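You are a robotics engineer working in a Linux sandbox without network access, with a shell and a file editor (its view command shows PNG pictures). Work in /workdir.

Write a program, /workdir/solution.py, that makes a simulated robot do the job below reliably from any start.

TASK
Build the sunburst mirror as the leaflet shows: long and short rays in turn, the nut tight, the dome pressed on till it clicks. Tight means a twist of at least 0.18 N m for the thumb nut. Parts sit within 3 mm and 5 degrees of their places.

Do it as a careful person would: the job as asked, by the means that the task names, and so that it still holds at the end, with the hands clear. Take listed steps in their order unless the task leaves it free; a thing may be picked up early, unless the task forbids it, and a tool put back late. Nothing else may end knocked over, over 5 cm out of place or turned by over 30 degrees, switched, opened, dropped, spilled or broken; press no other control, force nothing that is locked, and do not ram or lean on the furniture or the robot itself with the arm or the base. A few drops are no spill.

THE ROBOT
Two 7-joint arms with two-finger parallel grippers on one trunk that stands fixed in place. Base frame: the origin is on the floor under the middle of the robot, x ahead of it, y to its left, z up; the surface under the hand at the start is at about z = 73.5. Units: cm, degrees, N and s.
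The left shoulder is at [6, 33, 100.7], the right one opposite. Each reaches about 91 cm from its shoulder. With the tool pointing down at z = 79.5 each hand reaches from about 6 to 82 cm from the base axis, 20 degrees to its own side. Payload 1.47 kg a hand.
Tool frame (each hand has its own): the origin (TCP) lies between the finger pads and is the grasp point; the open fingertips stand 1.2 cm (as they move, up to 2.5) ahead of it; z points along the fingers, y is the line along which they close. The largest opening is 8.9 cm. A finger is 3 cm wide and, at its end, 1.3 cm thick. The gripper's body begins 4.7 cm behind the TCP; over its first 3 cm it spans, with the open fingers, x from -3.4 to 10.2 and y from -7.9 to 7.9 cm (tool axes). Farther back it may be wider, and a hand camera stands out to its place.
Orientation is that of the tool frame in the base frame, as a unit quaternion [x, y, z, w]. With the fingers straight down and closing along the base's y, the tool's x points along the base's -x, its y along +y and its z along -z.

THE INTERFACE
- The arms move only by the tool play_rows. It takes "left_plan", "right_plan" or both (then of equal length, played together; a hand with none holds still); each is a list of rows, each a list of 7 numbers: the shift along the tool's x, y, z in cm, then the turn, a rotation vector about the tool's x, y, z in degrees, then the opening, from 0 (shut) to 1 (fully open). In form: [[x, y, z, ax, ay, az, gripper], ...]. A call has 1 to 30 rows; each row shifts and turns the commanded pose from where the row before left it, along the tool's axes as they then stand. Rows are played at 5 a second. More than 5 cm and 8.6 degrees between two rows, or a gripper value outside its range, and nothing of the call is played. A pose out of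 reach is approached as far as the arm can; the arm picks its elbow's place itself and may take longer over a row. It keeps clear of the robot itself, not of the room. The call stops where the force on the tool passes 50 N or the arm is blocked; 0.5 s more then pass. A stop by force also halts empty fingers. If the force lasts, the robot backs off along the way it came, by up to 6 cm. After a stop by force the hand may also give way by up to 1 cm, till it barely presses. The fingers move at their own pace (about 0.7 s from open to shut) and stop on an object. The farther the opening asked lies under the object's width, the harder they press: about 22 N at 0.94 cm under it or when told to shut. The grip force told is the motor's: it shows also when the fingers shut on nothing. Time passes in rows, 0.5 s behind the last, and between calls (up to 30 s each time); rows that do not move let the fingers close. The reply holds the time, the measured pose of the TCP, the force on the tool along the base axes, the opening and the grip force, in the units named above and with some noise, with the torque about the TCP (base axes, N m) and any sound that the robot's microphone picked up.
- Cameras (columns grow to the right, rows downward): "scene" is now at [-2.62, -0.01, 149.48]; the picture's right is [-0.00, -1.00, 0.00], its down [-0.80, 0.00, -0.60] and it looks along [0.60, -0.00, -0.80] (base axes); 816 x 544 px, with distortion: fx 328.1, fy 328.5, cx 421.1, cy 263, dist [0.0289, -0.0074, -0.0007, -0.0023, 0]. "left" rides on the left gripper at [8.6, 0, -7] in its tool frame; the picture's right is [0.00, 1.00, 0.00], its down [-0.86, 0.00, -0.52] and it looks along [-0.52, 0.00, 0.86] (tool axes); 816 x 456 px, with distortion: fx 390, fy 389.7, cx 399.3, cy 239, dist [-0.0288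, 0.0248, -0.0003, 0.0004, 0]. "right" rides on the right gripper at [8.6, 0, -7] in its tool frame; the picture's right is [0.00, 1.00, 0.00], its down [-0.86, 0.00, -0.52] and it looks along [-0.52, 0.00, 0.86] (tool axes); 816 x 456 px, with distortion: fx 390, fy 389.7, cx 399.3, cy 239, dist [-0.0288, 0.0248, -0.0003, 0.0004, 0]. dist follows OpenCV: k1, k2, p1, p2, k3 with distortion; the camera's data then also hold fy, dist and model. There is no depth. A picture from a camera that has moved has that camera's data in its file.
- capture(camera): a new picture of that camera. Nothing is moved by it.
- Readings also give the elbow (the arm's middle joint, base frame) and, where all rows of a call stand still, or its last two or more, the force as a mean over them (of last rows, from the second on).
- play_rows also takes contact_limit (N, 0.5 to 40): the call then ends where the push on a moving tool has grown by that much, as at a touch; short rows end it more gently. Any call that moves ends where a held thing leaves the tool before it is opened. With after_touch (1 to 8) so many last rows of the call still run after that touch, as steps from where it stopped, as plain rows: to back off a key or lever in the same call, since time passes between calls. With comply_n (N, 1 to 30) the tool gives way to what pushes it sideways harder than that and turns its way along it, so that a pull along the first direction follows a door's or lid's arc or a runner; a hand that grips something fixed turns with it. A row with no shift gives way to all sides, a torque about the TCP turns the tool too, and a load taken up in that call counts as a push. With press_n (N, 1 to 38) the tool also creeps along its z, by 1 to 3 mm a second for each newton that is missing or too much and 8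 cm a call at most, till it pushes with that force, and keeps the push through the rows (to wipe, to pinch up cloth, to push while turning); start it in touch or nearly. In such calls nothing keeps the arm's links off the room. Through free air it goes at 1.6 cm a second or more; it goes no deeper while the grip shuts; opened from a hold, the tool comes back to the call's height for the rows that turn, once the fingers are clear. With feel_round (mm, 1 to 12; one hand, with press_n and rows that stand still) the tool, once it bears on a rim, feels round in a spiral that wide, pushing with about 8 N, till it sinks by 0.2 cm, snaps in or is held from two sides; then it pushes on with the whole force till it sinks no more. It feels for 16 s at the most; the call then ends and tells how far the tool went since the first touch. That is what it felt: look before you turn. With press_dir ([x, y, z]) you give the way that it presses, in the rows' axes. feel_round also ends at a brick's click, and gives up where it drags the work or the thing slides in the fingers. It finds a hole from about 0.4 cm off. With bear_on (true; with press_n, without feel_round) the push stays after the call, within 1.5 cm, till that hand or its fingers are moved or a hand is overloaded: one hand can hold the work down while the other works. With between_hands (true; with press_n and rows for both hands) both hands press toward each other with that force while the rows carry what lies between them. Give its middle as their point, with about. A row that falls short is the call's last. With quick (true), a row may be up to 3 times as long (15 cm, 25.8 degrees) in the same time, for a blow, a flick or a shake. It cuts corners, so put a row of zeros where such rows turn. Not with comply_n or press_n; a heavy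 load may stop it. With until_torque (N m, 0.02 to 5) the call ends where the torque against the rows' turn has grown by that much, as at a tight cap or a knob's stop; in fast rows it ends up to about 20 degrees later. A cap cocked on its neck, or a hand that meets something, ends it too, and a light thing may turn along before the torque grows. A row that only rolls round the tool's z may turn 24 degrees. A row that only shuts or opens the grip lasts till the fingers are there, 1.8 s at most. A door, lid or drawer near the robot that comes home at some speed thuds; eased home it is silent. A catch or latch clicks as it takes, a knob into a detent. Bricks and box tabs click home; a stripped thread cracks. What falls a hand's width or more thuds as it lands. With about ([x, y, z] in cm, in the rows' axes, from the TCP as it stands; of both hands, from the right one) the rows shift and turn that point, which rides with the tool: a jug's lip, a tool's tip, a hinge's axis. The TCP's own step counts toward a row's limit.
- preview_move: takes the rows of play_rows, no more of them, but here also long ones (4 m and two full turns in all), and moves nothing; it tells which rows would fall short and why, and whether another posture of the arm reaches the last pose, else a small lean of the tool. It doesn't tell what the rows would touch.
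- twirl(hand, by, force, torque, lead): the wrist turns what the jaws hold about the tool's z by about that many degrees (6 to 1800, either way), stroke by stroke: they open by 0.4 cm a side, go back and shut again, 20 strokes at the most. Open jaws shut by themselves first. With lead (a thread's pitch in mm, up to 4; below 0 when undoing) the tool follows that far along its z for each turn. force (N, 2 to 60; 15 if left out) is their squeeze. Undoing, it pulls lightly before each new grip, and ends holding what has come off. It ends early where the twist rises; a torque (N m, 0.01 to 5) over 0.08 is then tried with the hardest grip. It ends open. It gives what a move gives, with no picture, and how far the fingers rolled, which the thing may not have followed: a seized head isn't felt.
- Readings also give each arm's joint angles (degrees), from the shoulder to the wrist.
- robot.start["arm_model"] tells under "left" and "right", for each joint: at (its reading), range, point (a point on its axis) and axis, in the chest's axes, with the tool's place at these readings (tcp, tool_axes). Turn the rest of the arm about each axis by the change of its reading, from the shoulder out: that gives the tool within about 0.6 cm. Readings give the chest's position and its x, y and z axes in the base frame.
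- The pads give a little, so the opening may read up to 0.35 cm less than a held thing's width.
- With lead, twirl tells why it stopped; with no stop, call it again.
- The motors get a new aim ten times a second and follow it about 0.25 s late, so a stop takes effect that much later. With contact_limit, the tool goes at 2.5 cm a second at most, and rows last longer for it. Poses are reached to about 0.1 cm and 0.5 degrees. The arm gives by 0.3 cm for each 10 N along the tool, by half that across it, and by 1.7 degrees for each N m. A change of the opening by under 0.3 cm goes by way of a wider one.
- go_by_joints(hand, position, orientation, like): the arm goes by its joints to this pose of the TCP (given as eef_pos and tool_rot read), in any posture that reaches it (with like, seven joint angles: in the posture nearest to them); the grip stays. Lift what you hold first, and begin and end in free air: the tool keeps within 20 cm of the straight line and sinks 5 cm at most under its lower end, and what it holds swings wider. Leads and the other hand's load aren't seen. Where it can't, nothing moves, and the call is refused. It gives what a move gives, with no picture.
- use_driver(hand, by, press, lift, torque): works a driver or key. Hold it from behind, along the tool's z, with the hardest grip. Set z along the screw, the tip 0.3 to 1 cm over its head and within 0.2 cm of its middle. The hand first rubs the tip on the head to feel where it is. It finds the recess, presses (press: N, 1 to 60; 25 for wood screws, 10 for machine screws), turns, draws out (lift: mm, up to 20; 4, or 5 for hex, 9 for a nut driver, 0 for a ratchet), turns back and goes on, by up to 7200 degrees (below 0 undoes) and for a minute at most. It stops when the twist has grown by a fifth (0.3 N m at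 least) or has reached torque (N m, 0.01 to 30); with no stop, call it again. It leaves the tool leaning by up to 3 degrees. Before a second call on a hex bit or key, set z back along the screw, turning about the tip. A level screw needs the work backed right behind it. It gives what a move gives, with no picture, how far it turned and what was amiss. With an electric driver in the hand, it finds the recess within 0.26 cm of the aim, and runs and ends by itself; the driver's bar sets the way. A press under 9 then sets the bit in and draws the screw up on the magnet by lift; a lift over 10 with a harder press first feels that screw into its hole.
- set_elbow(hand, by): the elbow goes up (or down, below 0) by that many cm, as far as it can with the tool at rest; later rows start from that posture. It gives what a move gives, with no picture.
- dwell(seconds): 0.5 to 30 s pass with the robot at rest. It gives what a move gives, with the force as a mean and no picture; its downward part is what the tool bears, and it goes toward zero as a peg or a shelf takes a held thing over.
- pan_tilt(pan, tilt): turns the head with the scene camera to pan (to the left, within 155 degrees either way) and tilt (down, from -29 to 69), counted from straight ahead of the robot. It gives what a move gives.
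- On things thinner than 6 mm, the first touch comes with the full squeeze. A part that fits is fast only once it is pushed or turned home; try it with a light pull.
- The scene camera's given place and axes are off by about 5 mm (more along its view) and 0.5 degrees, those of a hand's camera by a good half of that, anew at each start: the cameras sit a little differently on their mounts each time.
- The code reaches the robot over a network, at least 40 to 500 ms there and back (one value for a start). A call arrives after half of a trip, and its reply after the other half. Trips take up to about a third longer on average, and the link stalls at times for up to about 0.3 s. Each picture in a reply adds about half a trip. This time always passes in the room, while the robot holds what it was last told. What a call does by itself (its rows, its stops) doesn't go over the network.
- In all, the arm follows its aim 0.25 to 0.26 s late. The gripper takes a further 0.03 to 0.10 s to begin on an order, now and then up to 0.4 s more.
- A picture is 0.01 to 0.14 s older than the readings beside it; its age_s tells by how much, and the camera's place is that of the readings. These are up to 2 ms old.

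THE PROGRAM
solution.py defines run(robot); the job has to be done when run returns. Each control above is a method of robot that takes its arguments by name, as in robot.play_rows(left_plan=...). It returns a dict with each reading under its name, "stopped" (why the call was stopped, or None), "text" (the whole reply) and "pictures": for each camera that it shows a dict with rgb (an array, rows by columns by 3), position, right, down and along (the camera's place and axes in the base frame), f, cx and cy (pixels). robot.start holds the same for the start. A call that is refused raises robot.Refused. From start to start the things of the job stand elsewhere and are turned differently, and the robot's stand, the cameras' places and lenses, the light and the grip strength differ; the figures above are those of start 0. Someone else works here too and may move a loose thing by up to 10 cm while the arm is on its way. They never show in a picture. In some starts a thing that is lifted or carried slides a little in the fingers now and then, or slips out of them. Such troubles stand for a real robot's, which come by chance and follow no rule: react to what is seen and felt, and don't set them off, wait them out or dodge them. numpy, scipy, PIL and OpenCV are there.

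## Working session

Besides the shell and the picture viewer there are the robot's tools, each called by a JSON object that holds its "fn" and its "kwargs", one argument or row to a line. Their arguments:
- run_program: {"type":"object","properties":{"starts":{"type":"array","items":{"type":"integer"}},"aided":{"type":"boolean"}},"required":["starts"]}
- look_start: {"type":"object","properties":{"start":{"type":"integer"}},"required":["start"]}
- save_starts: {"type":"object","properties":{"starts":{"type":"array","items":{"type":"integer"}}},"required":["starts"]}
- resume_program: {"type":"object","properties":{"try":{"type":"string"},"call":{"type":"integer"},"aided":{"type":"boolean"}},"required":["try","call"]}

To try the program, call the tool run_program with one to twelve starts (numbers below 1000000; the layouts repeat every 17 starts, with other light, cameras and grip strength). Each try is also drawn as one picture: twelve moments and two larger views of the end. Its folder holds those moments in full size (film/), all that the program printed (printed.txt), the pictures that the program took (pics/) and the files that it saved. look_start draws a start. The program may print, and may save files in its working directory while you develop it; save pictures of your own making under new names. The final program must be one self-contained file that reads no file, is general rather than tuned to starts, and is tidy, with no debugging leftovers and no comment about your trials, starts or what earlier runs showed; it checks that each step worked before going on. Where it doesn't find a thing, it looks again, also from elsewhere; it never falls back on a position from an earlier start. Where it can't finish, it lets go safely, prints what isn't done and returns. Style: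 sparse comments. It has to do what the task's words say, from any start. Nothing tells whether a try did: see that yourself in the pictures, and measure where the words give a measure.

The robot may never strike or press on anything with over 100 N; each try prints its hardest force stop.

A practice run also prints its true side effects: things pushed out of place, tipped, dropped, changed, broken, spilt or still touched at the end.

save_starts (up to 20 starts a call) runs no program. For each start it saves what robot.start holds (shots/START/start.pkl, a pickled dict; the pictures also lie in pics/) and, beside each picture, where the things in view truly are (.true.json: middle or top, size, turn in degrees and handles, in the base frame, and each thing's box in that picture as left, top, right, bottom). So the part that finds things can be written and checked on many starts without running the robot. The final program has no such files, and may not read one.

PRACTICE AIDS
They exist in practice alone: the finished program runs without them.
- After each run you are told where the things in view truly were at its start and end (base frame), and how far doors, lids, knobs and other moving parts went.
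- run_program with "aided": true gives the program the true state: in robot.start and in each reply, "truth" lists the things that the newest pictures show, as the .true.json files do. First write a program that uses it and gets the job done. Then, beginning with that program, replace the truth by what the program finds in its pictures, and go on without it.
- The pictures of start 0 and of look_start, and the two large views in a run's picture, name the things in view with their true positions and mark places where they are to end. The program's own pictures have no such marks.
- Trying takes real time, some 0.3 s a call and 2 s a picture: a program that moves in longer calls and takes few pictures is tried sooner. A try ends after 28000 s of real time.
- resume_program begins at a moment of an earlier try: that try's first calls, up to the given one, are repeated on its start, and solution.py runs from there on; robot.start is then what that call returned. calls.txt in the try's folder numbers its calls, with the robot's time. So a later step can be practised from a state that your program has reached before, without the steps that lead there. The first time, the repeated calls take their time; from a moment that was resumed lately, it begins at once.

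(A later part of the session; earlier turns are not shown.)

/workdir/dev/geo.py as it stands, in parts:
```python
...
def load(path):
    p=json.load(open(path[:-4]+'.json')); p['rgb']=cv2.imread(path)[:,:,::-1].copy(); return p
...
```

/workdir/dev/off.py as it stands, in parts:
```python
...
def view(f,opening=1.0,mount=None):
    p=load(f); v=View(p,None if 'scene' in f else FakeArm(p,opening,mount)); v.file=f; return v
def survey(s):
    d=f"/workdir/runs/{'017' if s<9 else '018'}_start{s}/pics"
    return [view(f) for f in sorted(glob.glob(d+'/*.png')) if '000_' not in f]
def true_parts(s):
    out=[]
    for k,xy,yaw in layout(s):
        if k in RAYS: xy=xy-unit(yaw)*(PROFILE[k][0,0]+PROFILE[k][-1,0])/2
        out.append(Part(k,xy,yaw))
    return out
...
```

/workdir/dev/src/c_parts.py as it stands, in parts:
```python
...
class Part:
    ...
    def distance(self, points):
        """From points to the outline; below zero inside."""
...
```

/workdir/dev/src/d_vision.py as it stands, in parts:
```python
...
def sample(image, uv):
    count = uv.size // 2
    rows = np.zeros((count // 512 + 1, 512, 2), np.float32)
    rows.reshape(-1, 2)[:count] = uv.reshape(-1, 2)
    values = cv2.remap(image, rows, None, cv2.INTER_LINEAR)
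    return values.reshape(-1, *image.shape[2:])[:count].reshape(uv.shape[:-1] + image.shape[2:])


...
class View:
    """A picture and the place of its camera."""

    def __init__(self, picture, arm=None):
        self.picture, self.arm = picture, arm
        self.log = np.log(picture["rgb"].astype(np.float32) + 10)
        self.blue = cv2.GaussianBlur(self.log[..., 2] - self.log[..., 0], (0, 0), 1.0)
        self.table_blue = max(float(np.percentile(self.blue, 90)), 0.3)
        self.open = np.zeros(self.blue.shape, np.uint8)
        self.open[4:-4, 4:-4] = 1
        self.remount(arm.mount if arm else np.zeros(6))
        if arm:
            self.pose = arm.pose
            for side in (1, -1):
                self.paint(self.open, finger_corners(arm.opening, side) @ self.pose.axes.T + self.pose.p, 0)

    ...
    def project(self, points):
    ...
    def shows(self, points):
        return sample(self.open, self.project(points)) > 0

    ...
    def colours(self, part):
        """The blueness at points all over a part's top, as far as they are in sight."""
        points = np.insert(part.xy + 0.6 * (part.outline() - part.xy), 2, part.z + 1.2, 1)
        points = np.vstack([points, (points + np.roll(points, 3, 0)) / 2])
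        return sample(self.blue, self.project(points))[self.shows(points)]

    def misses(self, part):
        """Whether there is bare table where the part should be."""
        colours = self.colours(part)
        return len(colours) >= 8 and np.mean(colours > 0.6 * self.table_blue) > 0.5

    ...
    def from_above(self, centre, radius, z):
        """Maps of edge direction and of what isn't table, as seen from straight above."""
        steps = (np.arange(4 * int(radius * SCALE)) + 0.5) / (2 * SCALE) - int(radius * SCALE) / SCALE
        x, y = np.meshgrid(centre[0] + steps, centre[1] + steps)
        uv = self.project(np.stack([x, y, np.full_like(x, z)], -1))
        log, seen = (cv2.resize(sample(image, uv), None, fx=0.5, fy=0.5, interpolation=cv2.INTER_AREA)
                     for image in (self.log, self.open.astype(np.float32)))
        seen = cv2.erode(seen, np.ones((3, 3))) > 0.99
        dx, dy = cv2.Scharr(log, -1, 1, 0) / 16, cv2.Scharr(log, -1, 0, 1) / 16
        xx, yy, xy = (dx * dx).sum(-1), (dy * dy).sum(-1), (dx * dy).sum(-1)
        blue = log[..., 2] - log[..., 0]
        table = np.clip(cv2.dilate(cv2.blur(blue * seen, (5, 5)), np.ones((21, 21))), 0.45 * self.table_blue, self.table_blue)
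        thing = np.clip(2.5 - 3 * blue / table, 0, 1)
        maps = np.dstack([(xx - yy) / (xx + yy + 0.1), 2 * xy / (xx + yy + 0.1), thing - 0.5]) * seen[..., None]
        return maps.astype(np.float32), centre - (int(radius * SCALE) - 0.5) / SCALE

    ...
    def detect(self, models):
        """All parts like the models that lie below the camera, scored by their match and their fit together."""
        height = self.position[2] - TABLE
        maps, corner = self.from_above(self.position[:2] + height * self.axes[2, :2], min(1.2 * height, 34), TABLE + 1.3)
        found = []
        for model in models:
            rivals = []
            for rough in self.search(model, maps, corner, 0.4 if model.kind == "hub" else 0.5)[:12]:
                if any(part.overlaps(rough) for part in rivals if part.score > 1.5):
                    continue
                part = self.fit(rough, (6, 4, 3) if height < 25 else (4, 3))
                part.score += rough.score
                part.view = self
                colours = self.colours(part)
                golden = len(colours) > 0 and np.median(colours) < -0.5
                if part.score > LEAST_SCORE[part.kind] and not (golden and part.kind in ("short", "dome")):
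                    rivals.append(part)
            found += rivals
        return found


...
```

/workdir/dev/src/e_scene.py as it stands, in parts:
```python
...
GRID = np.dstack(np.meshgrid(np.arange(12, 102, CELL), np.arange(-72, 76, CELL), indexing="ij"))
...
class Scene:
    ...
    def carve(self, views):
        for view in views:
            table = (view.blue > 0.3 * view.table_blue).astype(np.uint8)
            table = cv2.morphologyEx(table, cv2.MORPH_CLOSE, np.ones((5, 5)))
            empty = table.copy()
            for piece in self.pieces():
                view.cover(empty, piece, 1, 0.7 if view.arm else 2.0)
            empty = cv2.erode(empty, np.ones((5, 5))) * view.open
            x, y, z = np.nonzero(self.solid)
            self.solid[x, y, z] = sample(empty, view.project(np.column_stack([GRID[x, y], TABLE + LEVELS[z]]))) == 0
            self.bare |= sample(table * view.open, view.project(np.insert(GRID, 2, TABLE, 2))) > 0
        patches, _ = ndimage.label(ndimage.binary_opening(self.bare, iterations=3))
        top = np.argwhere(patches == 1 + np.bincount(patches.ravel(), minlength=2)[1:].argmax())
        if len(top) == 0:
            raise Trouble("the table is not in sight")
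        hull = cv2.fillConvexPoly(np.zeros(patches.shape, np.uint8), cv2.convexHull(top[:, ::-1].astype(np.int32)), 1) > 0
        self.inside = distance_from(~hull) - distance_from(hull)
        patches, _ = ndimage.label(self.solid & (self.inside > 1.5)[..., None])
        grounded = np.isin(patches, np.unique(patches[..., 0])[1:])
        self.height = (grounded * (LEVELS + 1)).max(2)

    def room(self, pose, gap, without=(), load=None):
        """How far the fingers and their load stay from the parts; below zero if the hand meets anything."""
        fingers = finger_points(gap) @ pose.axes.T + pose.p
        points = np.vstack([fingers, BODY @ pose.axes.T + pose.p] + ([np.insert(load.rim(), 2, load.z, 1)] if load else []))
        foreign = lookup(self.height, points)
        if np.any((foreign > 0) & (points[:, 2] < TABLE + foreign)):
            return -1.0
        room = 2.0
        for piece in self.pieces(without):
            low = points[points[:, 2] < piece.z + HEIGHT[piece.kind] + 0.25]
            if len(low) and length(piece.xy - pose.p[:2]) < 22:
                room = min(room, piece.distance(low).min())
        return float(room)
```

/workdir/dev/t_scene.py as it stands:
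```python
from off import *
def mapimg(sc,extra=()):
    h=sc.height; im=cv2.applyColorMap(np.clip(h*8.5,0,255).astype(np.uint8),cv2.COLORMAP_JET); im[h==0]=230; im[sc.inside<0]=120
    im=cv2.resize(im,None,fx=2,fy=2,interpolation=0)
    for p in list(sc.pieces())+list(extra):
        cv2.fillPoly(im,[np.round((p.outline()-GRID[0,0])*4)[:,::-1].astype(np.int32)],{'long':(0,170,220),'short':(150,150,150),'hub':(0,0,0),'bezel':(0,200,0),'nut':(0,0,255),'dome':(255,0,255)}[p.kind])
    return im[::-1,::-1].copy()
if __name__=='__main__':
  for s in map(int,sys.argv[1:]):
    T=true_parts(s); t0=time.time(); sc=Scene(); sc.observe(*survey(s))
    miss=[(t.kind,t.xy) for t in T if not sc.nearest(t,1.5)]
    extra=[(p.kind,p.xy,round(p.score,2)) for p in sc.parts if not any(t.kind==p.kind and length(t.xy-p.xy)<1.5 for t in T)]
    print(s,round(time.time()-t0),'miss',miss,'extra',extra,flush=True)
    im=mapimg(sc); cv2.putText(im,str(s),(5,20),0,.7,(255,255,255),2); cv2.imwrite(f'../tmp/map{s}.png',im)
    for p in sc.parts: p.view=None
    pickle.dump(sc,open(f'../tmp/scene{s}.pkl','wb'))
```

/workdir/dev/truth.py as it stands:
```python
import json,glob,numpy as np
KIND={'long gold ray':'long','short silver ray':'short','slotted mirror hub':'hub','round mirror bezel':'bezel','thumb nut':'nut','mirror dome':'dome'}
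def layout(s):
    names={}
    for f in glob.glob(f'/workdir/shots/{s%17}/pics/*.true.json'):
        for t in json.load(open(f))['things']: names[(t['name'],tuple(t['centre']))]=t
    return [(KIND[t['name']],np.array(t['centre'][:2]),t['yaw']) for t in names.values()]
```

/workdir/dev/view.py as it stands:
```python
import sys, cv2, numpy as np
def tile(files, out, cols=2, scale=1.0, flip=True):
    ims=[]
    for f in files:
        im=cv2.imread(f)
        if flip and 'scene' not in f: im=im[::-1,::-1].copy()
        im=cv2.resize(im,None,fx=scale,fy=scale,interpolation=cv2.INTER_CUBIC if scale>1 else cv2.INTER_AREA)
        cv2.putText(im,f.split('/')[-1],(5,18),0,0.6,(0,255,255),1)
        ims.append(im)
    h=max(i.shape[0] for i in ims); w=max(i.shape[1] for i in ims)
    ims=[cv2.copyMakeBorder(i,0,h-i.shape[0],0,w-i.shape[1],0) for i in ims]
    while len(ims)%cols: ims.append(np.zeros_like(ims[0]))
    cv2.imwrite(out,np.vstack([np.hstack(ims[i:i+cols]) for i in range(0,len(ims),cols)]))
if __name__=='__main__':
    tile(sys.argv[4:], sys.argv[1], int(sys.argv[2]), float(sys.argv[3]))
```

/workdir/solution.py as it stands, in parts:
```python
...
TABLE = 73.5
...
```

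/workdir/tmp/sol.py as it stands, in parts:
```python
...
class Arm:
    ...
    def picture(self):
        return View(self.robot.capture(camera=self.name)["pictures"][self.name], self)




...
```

View /workdir/tmp/a.png

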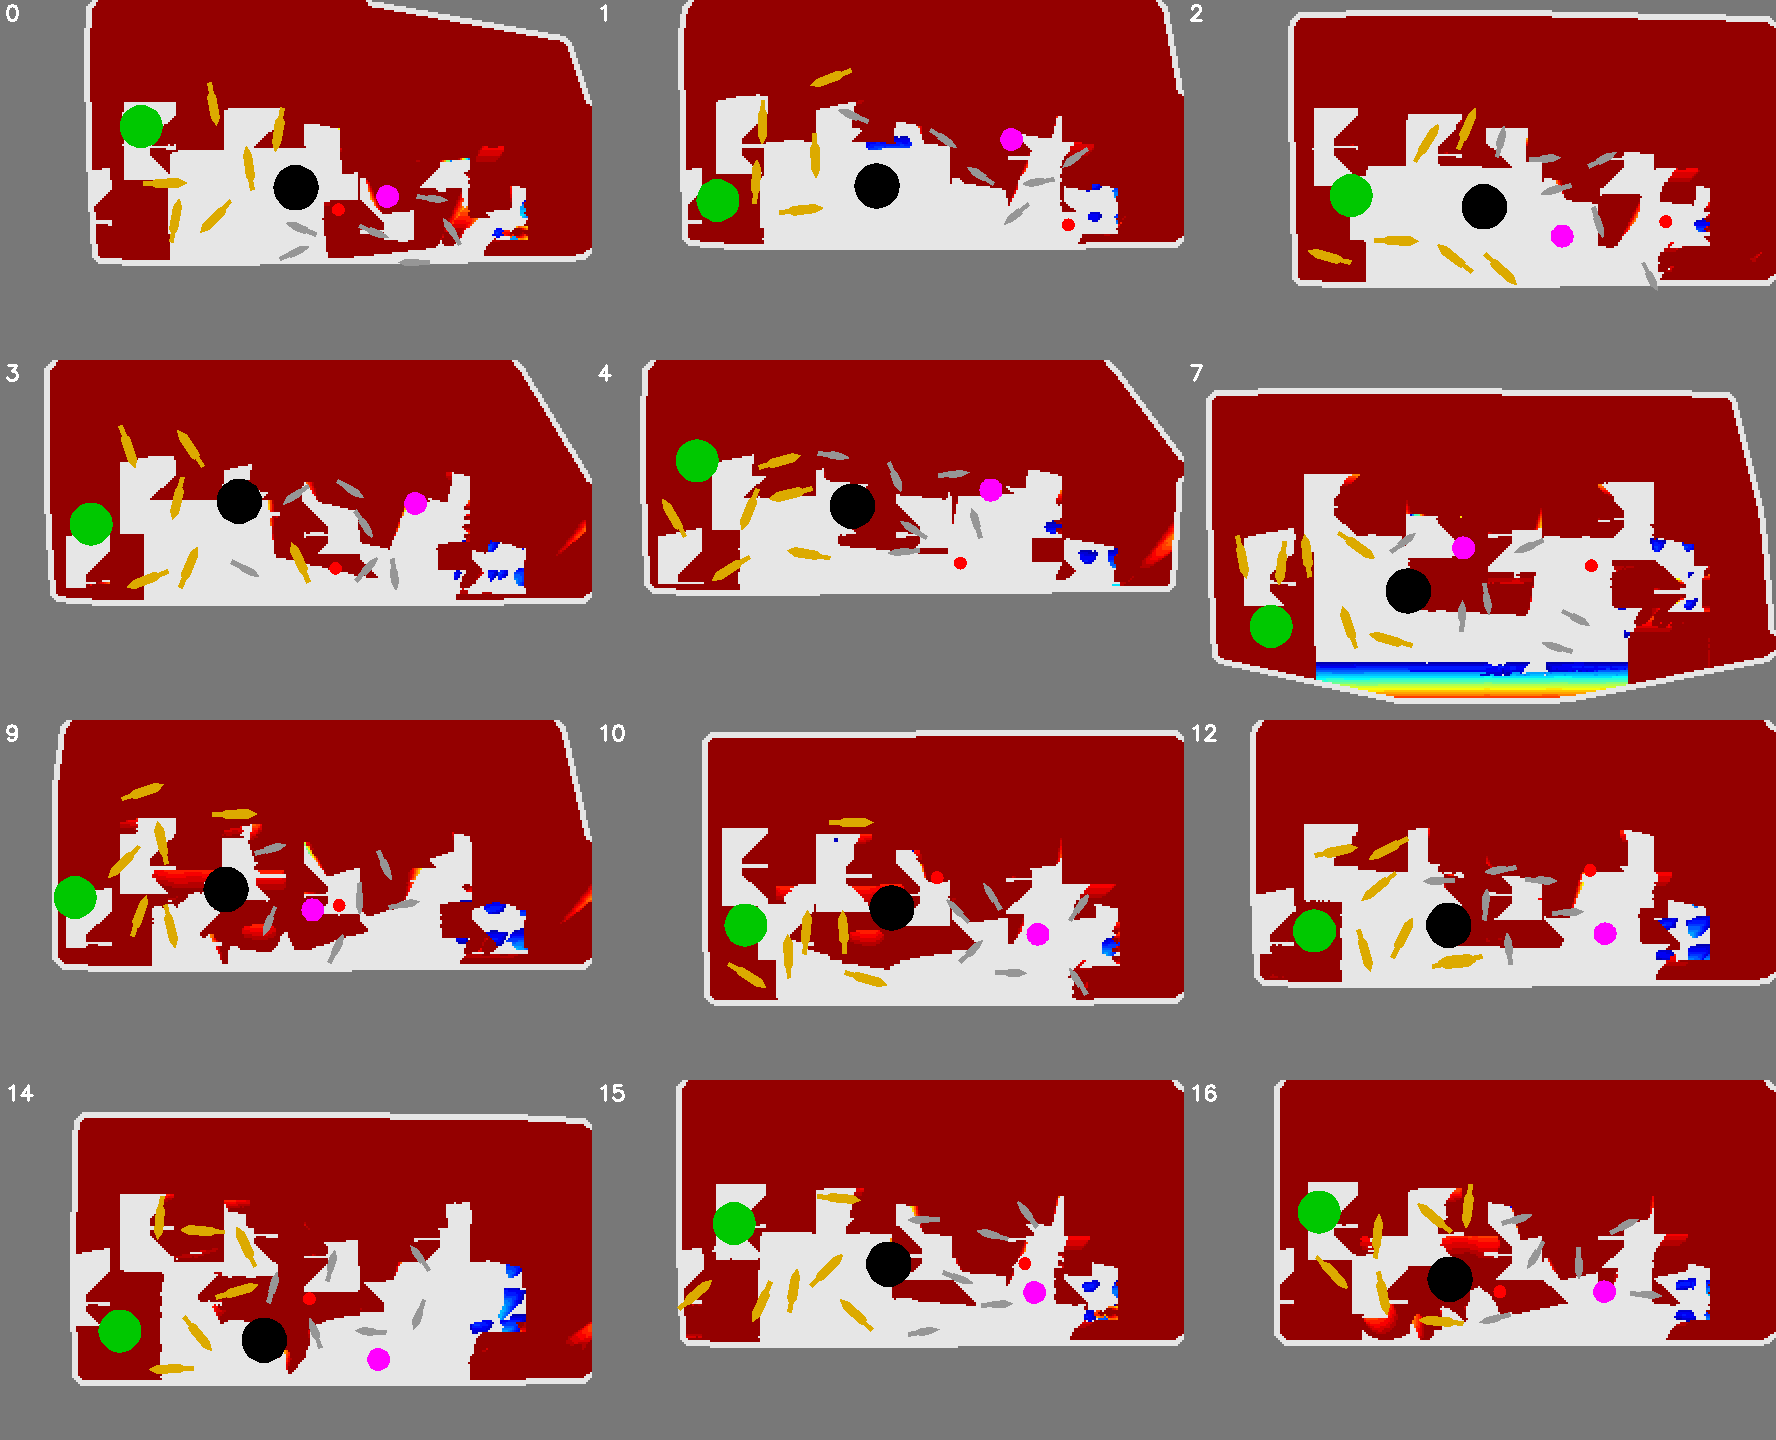

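```bash
cd /workdir/dev && python3 - <<'E'
s=open('src/e_scene.py').read()
old=s[s.index("        patches, _ = ndimage.label(self.solid &"):s.index("    def room(")]
s=s.replace(old,'''        self.height = np.cumprod(self.solid, 2).sum(2) * (self.inside > 1.5)
        self.height = np.where(self.height > 0, self.height + 0.8, 0)

''')
s=s.replace("self.bare |= sample(table * view.open, view.project(np.insert(GRID, 2, TABLE, 2))) > 0","self.bare |= sample(view.blue * view.open, view.project(np.insert(GRID, 2, TABLE, 2))) > 0.6 * view.table_blue")
open('src/e_scene.py','w').write(s)
E
cat > t_scene2.py <<'E'
from t_scene import *
for s in map(int,sys.argv[1:]):
    sc=pickle.load(open(f'../tmp/scene{s}.pkl','rb')); sc.solid[:]=True; sc.bare[:]=False; V=survey(s); sc.carve(V)
    im=mapimg(sc); cv2.putText(im,f'{s} {V[0].table_blue:.2f} {V[3].table_blue:.2f} {V[7].table_blue:.2f}',(5,20),0,.7,(255,255,255),2); cv2.imwrite(f'../tmp/map{s}.png',im)
    pickle.dump(sc,open(f'../tmp/scene{s}.pkl','wb'))
E
(python3 t_scene2.py 0 1 2 3 4 5 6 7 8 & sleep 1; python3 t_scene2.py 9 10 11 12 13 14 15 16; wait); python3 -c "
import cv2,numpy as np
I=[cv2.imread(f'../tmp/map{s}.png') for s in (0,1,2,3,4,7,9,10,12,14,15,16)]
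cv2.imwrite('../tmp/a.png',np.vstack([np.hstack(I[i:i+3]) for i in range(0,12,3)]))"
```

```text
(no output)
```

View /workdir/tmp/a.png

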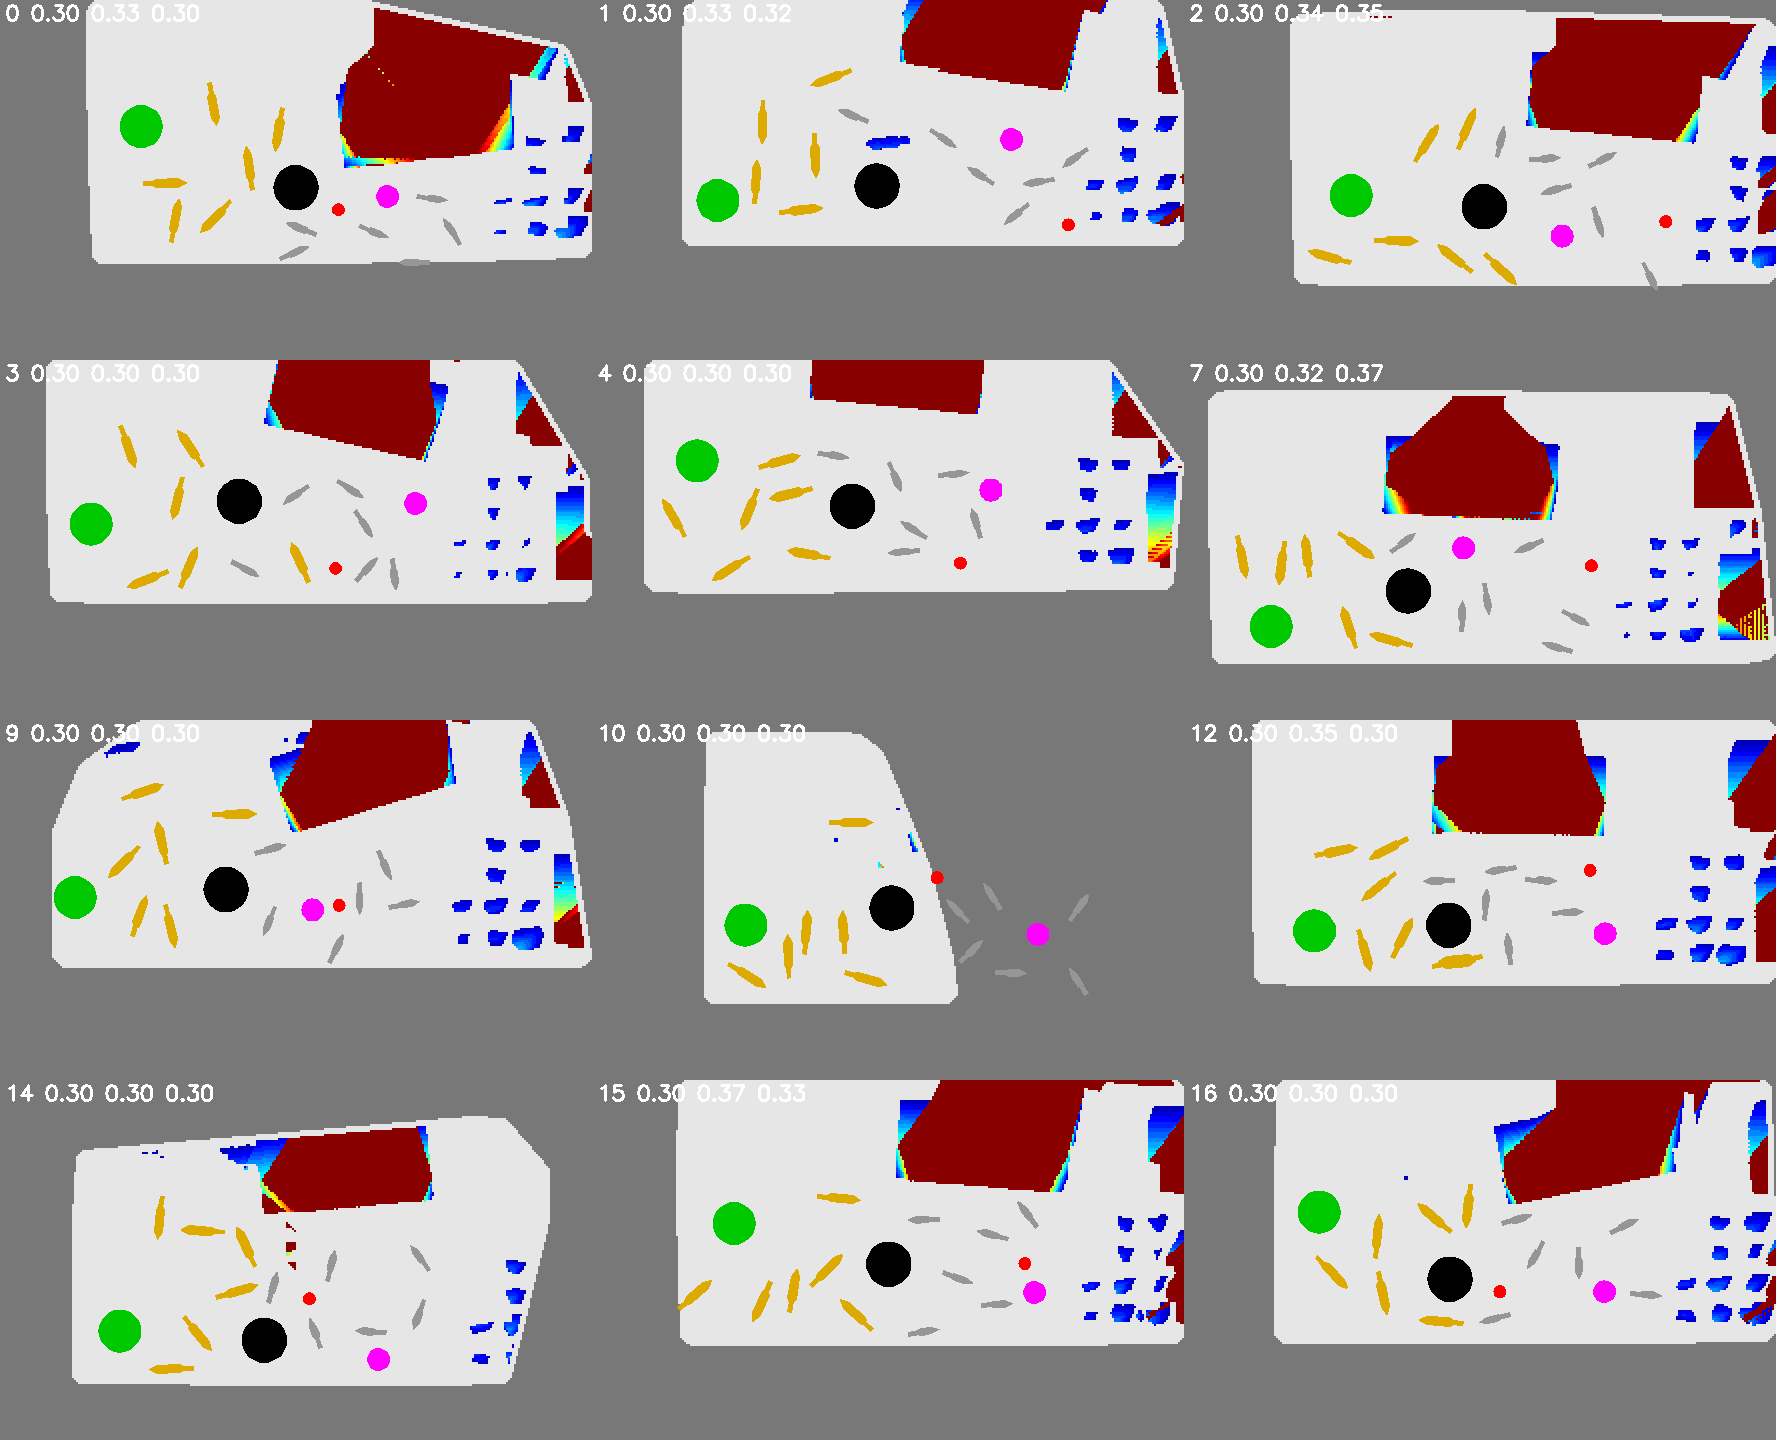

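```bash
cd /workdir/dev && cat > t_col.py <<'E'
from t_scene import *
for s in range(17):
    sc=pickle.load(open(f'../tmp/scene{s}.pkl','rb')); V=survey(s); T=true_parts(s); out=f'{s:2d}'
    d=np.min([p.distance(GRID) for p in T],0); m=(d>2)&(d<5)&(sc.height==0)&(sc.inside>2 if s!=10 else (GRID[...,0]>38)&(GRID[...,0]<62))
    P=np.insert(GRID[m],2,TABLE,1); L=np.insert(GRID[ndimage.binary_erosion(sc.height>25,iterations=5)&(abs(GRID[...,1])<25)&(GRID[...,0]<92)],2,TABLE,1)
    for name,vs in (('S',V[:1]),('L',V[1:5]),('R',V[5:])):
        g=lambda P,f:np.concatenate([sample(f(v),v.project(P))[v.shows(P)] for v in vs]+[[0.]])
        b=lambda v:v.blue
        sil=np.concatenate([v.colours(p) for v in vs for p in T if p.kind=='short']+[[0.]])
        out+=f' |{name} tab {np.percentile(g(P,b),[3,50,97])} sil {np.percentile(sil,[50,90])} leaf {np.percentile(g(L,b),[50,95])}'
    print(out.replace('0.','.').replace('  ',' '))
E
python3 t_col.py;  python3 view.py ../tmp/a.png 3 0.7 ../runs/018_start10/pics/0[1-9]*.png
```

```text
 0 |S tab [.16 .28 .32] sil [.2 .29] leaf [-.15 -.11] |L tab [.25 .3 .35] sil [-.06 . ] leaf [-.11 -.02] |R tab [.15 .2 .25] sil [-.08 -.03] leaf [-.22 -.17]
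 1 |S tab [.15 .24 .33] sil [.  .09] leaf [-.22 -.12] |L tab [.2 .31 .35] sil [.01 .29] leaf [-.23 -.11] |R tab [.2 .27 .35] sil [-.03 . ] leaf [-.11 -.08]
 2 |S tab [.19 .24 .27] sil [. .2] leaf [-.2 -.13] |L tab [.27 .32 .36] sil [-.09 . ] leaf [. .] |R tab [.25 .3 .36] sil [.  .05] leaf [-.1 -.07]
 3 |S tab [.13 .22 .29] sil [.11 .22] leaf [-.14 -.09] |L tab [.19 .26 .31] sil [-.02 -. ] leaf [-.11 -.06] |R tab [.19 .23 .3 ] sil [.01 .06] leaf [-.08 -.05]
 4 |S tab [.17 .22 .27] sil [.17 .23] leaf [-.11 -.1 ] |L tab [.25 .29 .33] sil [.03 .18] leaf [-.07 -.05] |R tab [.22 .26 .3 ] sil [.03 .06] leaf [-.06 -.06]
 5 |S tab [.38 .44 .48] sil [.17 .28] leaf [-.03 . ] |L tab [.43 .47 .51] sil [.09 .13] leaf [-.06 .06] |R tab [.3 .43 .51] sil [.15 .33] leaf [-.06 -.02]
 6 |S tab [.17 .24 .32] sil [.02 .13] leaf [-.2 -.12] |L tab [.23 .27 .31] sil [. .] leaf [-.2 -.14] |R tab [.16 .23 .28] sil [-.02 .15] leaf [-.15 -.12]
 7 |S tab [.18 .27 .31] sil [.09 .23] leaf [-.13 -.1 ] |L tab [.27 .32 .36] sil [-.04 .16] leaf [-.14 -.09] |R tab [.27 .33 .4 ] sil [.05 .11] leaf [-.06 -.05]
 8 |S tab [.05 .2 .35] sil [.08 .17] leaf [-.2 -.17] |L tab [.27 .35 .4 ] sil [-.02 .13] leaf [-.16 -.12] |R tab [.22 .28 .41] sil [-.01 .06] leaf [-.11 -.06]
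 9 |S tab [.02 .18 .29] sil [.09 .2 ] leaf [-.24 -.18] |L tab [.1 .25 .29] sil [-.16 -.05] leaf [-.24 -.2 ] |R tab [.02 .24 .3 ] sil [-.09 . ] leaf [-.19 -.17]
10 |S tab [.13 .22 .28] sil [-.11 .02] leaf [. .] |L tab [.17 .23 .27] sil [. .] leaf [. .] |R tab [.11 .16 .23] sil [-.09 -. ] leaf [. .]
11 |S tab [.1 .22 .31] sil [-.05 .03] leaf [-.13 -.09] |L tab [.19 .29 .33] sil [-.09 -.02] leaf [-.14 -.1 ] |R tab [.2 .25 .31] sil [-.05 -. ] leaf [-.12 -.1 ]
12 |S tab [.16 .24 .31] sil [.03 .08] leaf [-.15 -.12] |L tab [.22 .33 .39] sil [-.06 .05] leaf [-.16 -.11] |R tab [.17 .23 .35] sil [-.04 .03] leaf [-.14 -.1 ]
13 |S tab [.25 .29 .32] sil [.03 .17] leaf [-.15 -.11] |L tab [.31 .38 .43] sil [.01 .04] leaf [-.12 -.08] |R tab [.17 .26 .34] sil [-.02 .02] leaf [-.16 -.13]
14 |S tab [.02 .16 .24] sil [-.05 .01] leaf [-.24 -.21] |L tab [.11 .26 .31] sil [-.11 -.09] leaf [-.2 -.17] |R tab [-.11 .22 .32] sil [-.1  .11] leaf [-.17 -.15]
15 |S tab [.18 .26 .38] sil [.  .15] leaf [-.17 -.11] |L tab [.26 .35 .41] sil [.  .15] leaf [-.11 -.07] |R tab [.15 .22 .34] sil [-.07 .01] leaf [-.17 -.11]
16 |S tab [.05 .18 .23] sil [-.06 .04] leaf [-.25 -.18] |L tab [.13 .26 .32] sil [-.05 -.04] leaf [-.15 -.14] |R tab [.19 .24 .32] sil [-.05 .01] leaf [-.15 -.12]
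```

View /workdir/tmp/a.png

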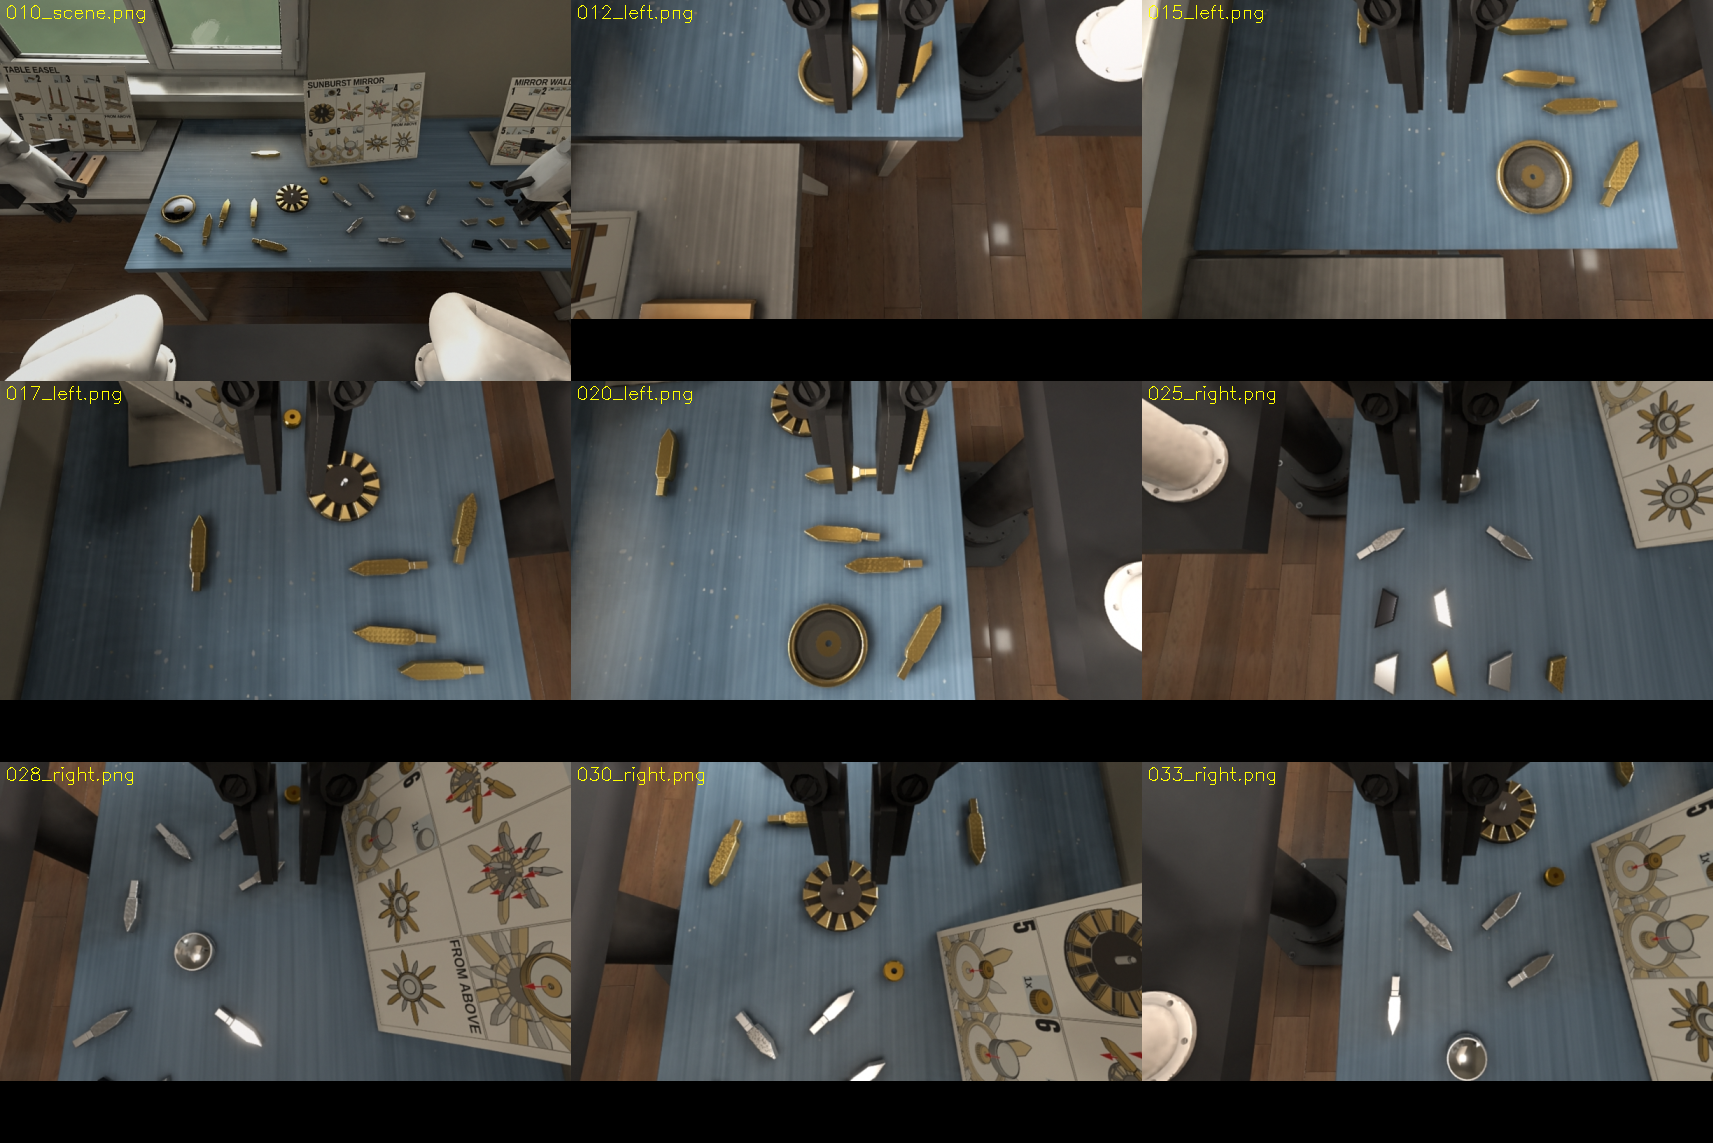

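```bash
cd /workdir/dev && python3 - <<'E'
from off import *
for f in ('018_start10/pics/020_left','018_start10/pics/028_right','017_start1/pics/015_left','017_start0/pics/015_left','005_start0/pics/000_left','017_start0/pics/000_left'):
    v=view(f'../runs/{f}.png'); print(f,v.picture['rgb'][150:160,450:460].mean((0,1)),v.blue[155,455],np.percentile(v.blue,[50,90]))
v=view('../shots/0/pics/000_left.png');print(np.percentile(v.blue,[50,90]))
E
```

```text
018_start10/pics/020_left [109.33 129.31 142.65] 0.24372344 [0.08 0.26]
018_start10/pics/028_right [78.   87.   93.26] 0.16007759 [-0.12  0.19]
017_start1/pics/015_left [134.09 164.31 192.3 ] 0.33918807 [0.25 0.35]
017_start0/pics/015_left [144.99 131.83 100.16] -0.3395465 [0.29 0.34]
005_start0/pics/000_left [68.32 80.38 94.19] 0.2921299 [0.25 0.31]
017_start0/pics/000_left [68.32 80.38 94.19] 0.2921299 [0.25 0.31]
[0.25 0.31]
```

```bash
cd /workdir/dev && python3 - <<'E'
s=open('src/d_vision.py').read()
s=s.replace('''        self.table_blue = max(float(np.percentile(self.blue, 90)), 0.3)
''','''        self.blue -= max(np.median(self.blue[self.blue > np.percentile(self.blue, 96) - 0.13]), 0.1)
''')
s=s.replace('''"""A picture and the place of its camera."""''','''"""A picture and the place of its camera. Blueness is counted from that of the table."""''')
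s=s.replace("colours > 0.6 * self.table_blue","colours > -0.1").replace("np.median(colours) < -0.5","np.median(colours) < -0.7")
s=s.replace('''        log, seen = (cv2.resize(sample(image, uv), None, fx=0.5, fy=0.5, interpolation=cv2.INTER_AREA)
                     for image in (self.log, self.open.astype(np.float32)))''','''        log, blue, seen = (cv2.resize(sample(image, uv), None, fx=0.5, fy=0.5, interpolation=cv2.INTER_AREA)
                           for image in (self.log, self.blue, self.open.astype(np.float32)))''')
old=s[s.index("        blue = log[..., 2] - log[..., 0]\n        table"):s.index("        maps = np.dstack([(xx")]
s=s.replace(old,'''        table = np.clip(cv2.dilate(cv2.blur(np.where(seen, blue, -1), (5, 5)), np.ones((21, 21))), -0.12, 0.05)
        thing = np.clip((table - blue - 0.07) / 0.12, 0, 1)
''')
open('src/d_vision.py','w').write(s)
s=open('src/e_scene.py').read()
s=s.replace("view.blue > 0.3 * view.table_blue","view.blue > -0.16")
s=s.replace("self.bare |= sample(view.blue * view.open, view.project(np.insert(GRID, 2, TABLE, 2))) > 0.6 * view.table_blue","self.bare |= sample((view.blue > -0.1) * view.open, view.project(np.insert(GRID, 2, TABLE, 2))) > 0")
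open('src/e_scene.py','w').write(s)
E
(python3 t_scene.py 0 1 2 3 4 5 6 7 8 & sleep 1; python3 t_scene.py 9 10 11 12 13 14 15 16; wait) | grep -v 'miss \[\] extra \[\]'; python3 -c "
import cv2,numpy as np
I=[cv2.imread(f'../tmp/map{s}.png') for s in list(range(17))+[0,0,0]]
cv2.imwrite('../tmp/a.png',cv2.resize(np.vstack([np.hstack(I[i:i+4]) for i in range(0,20,4)]),None,fx=.65,fy=.65,interpolation=cv2.INTER_AREA))"
```

```text
1 18 miss [('long', array([66.02,  1.78]))] extra []
```

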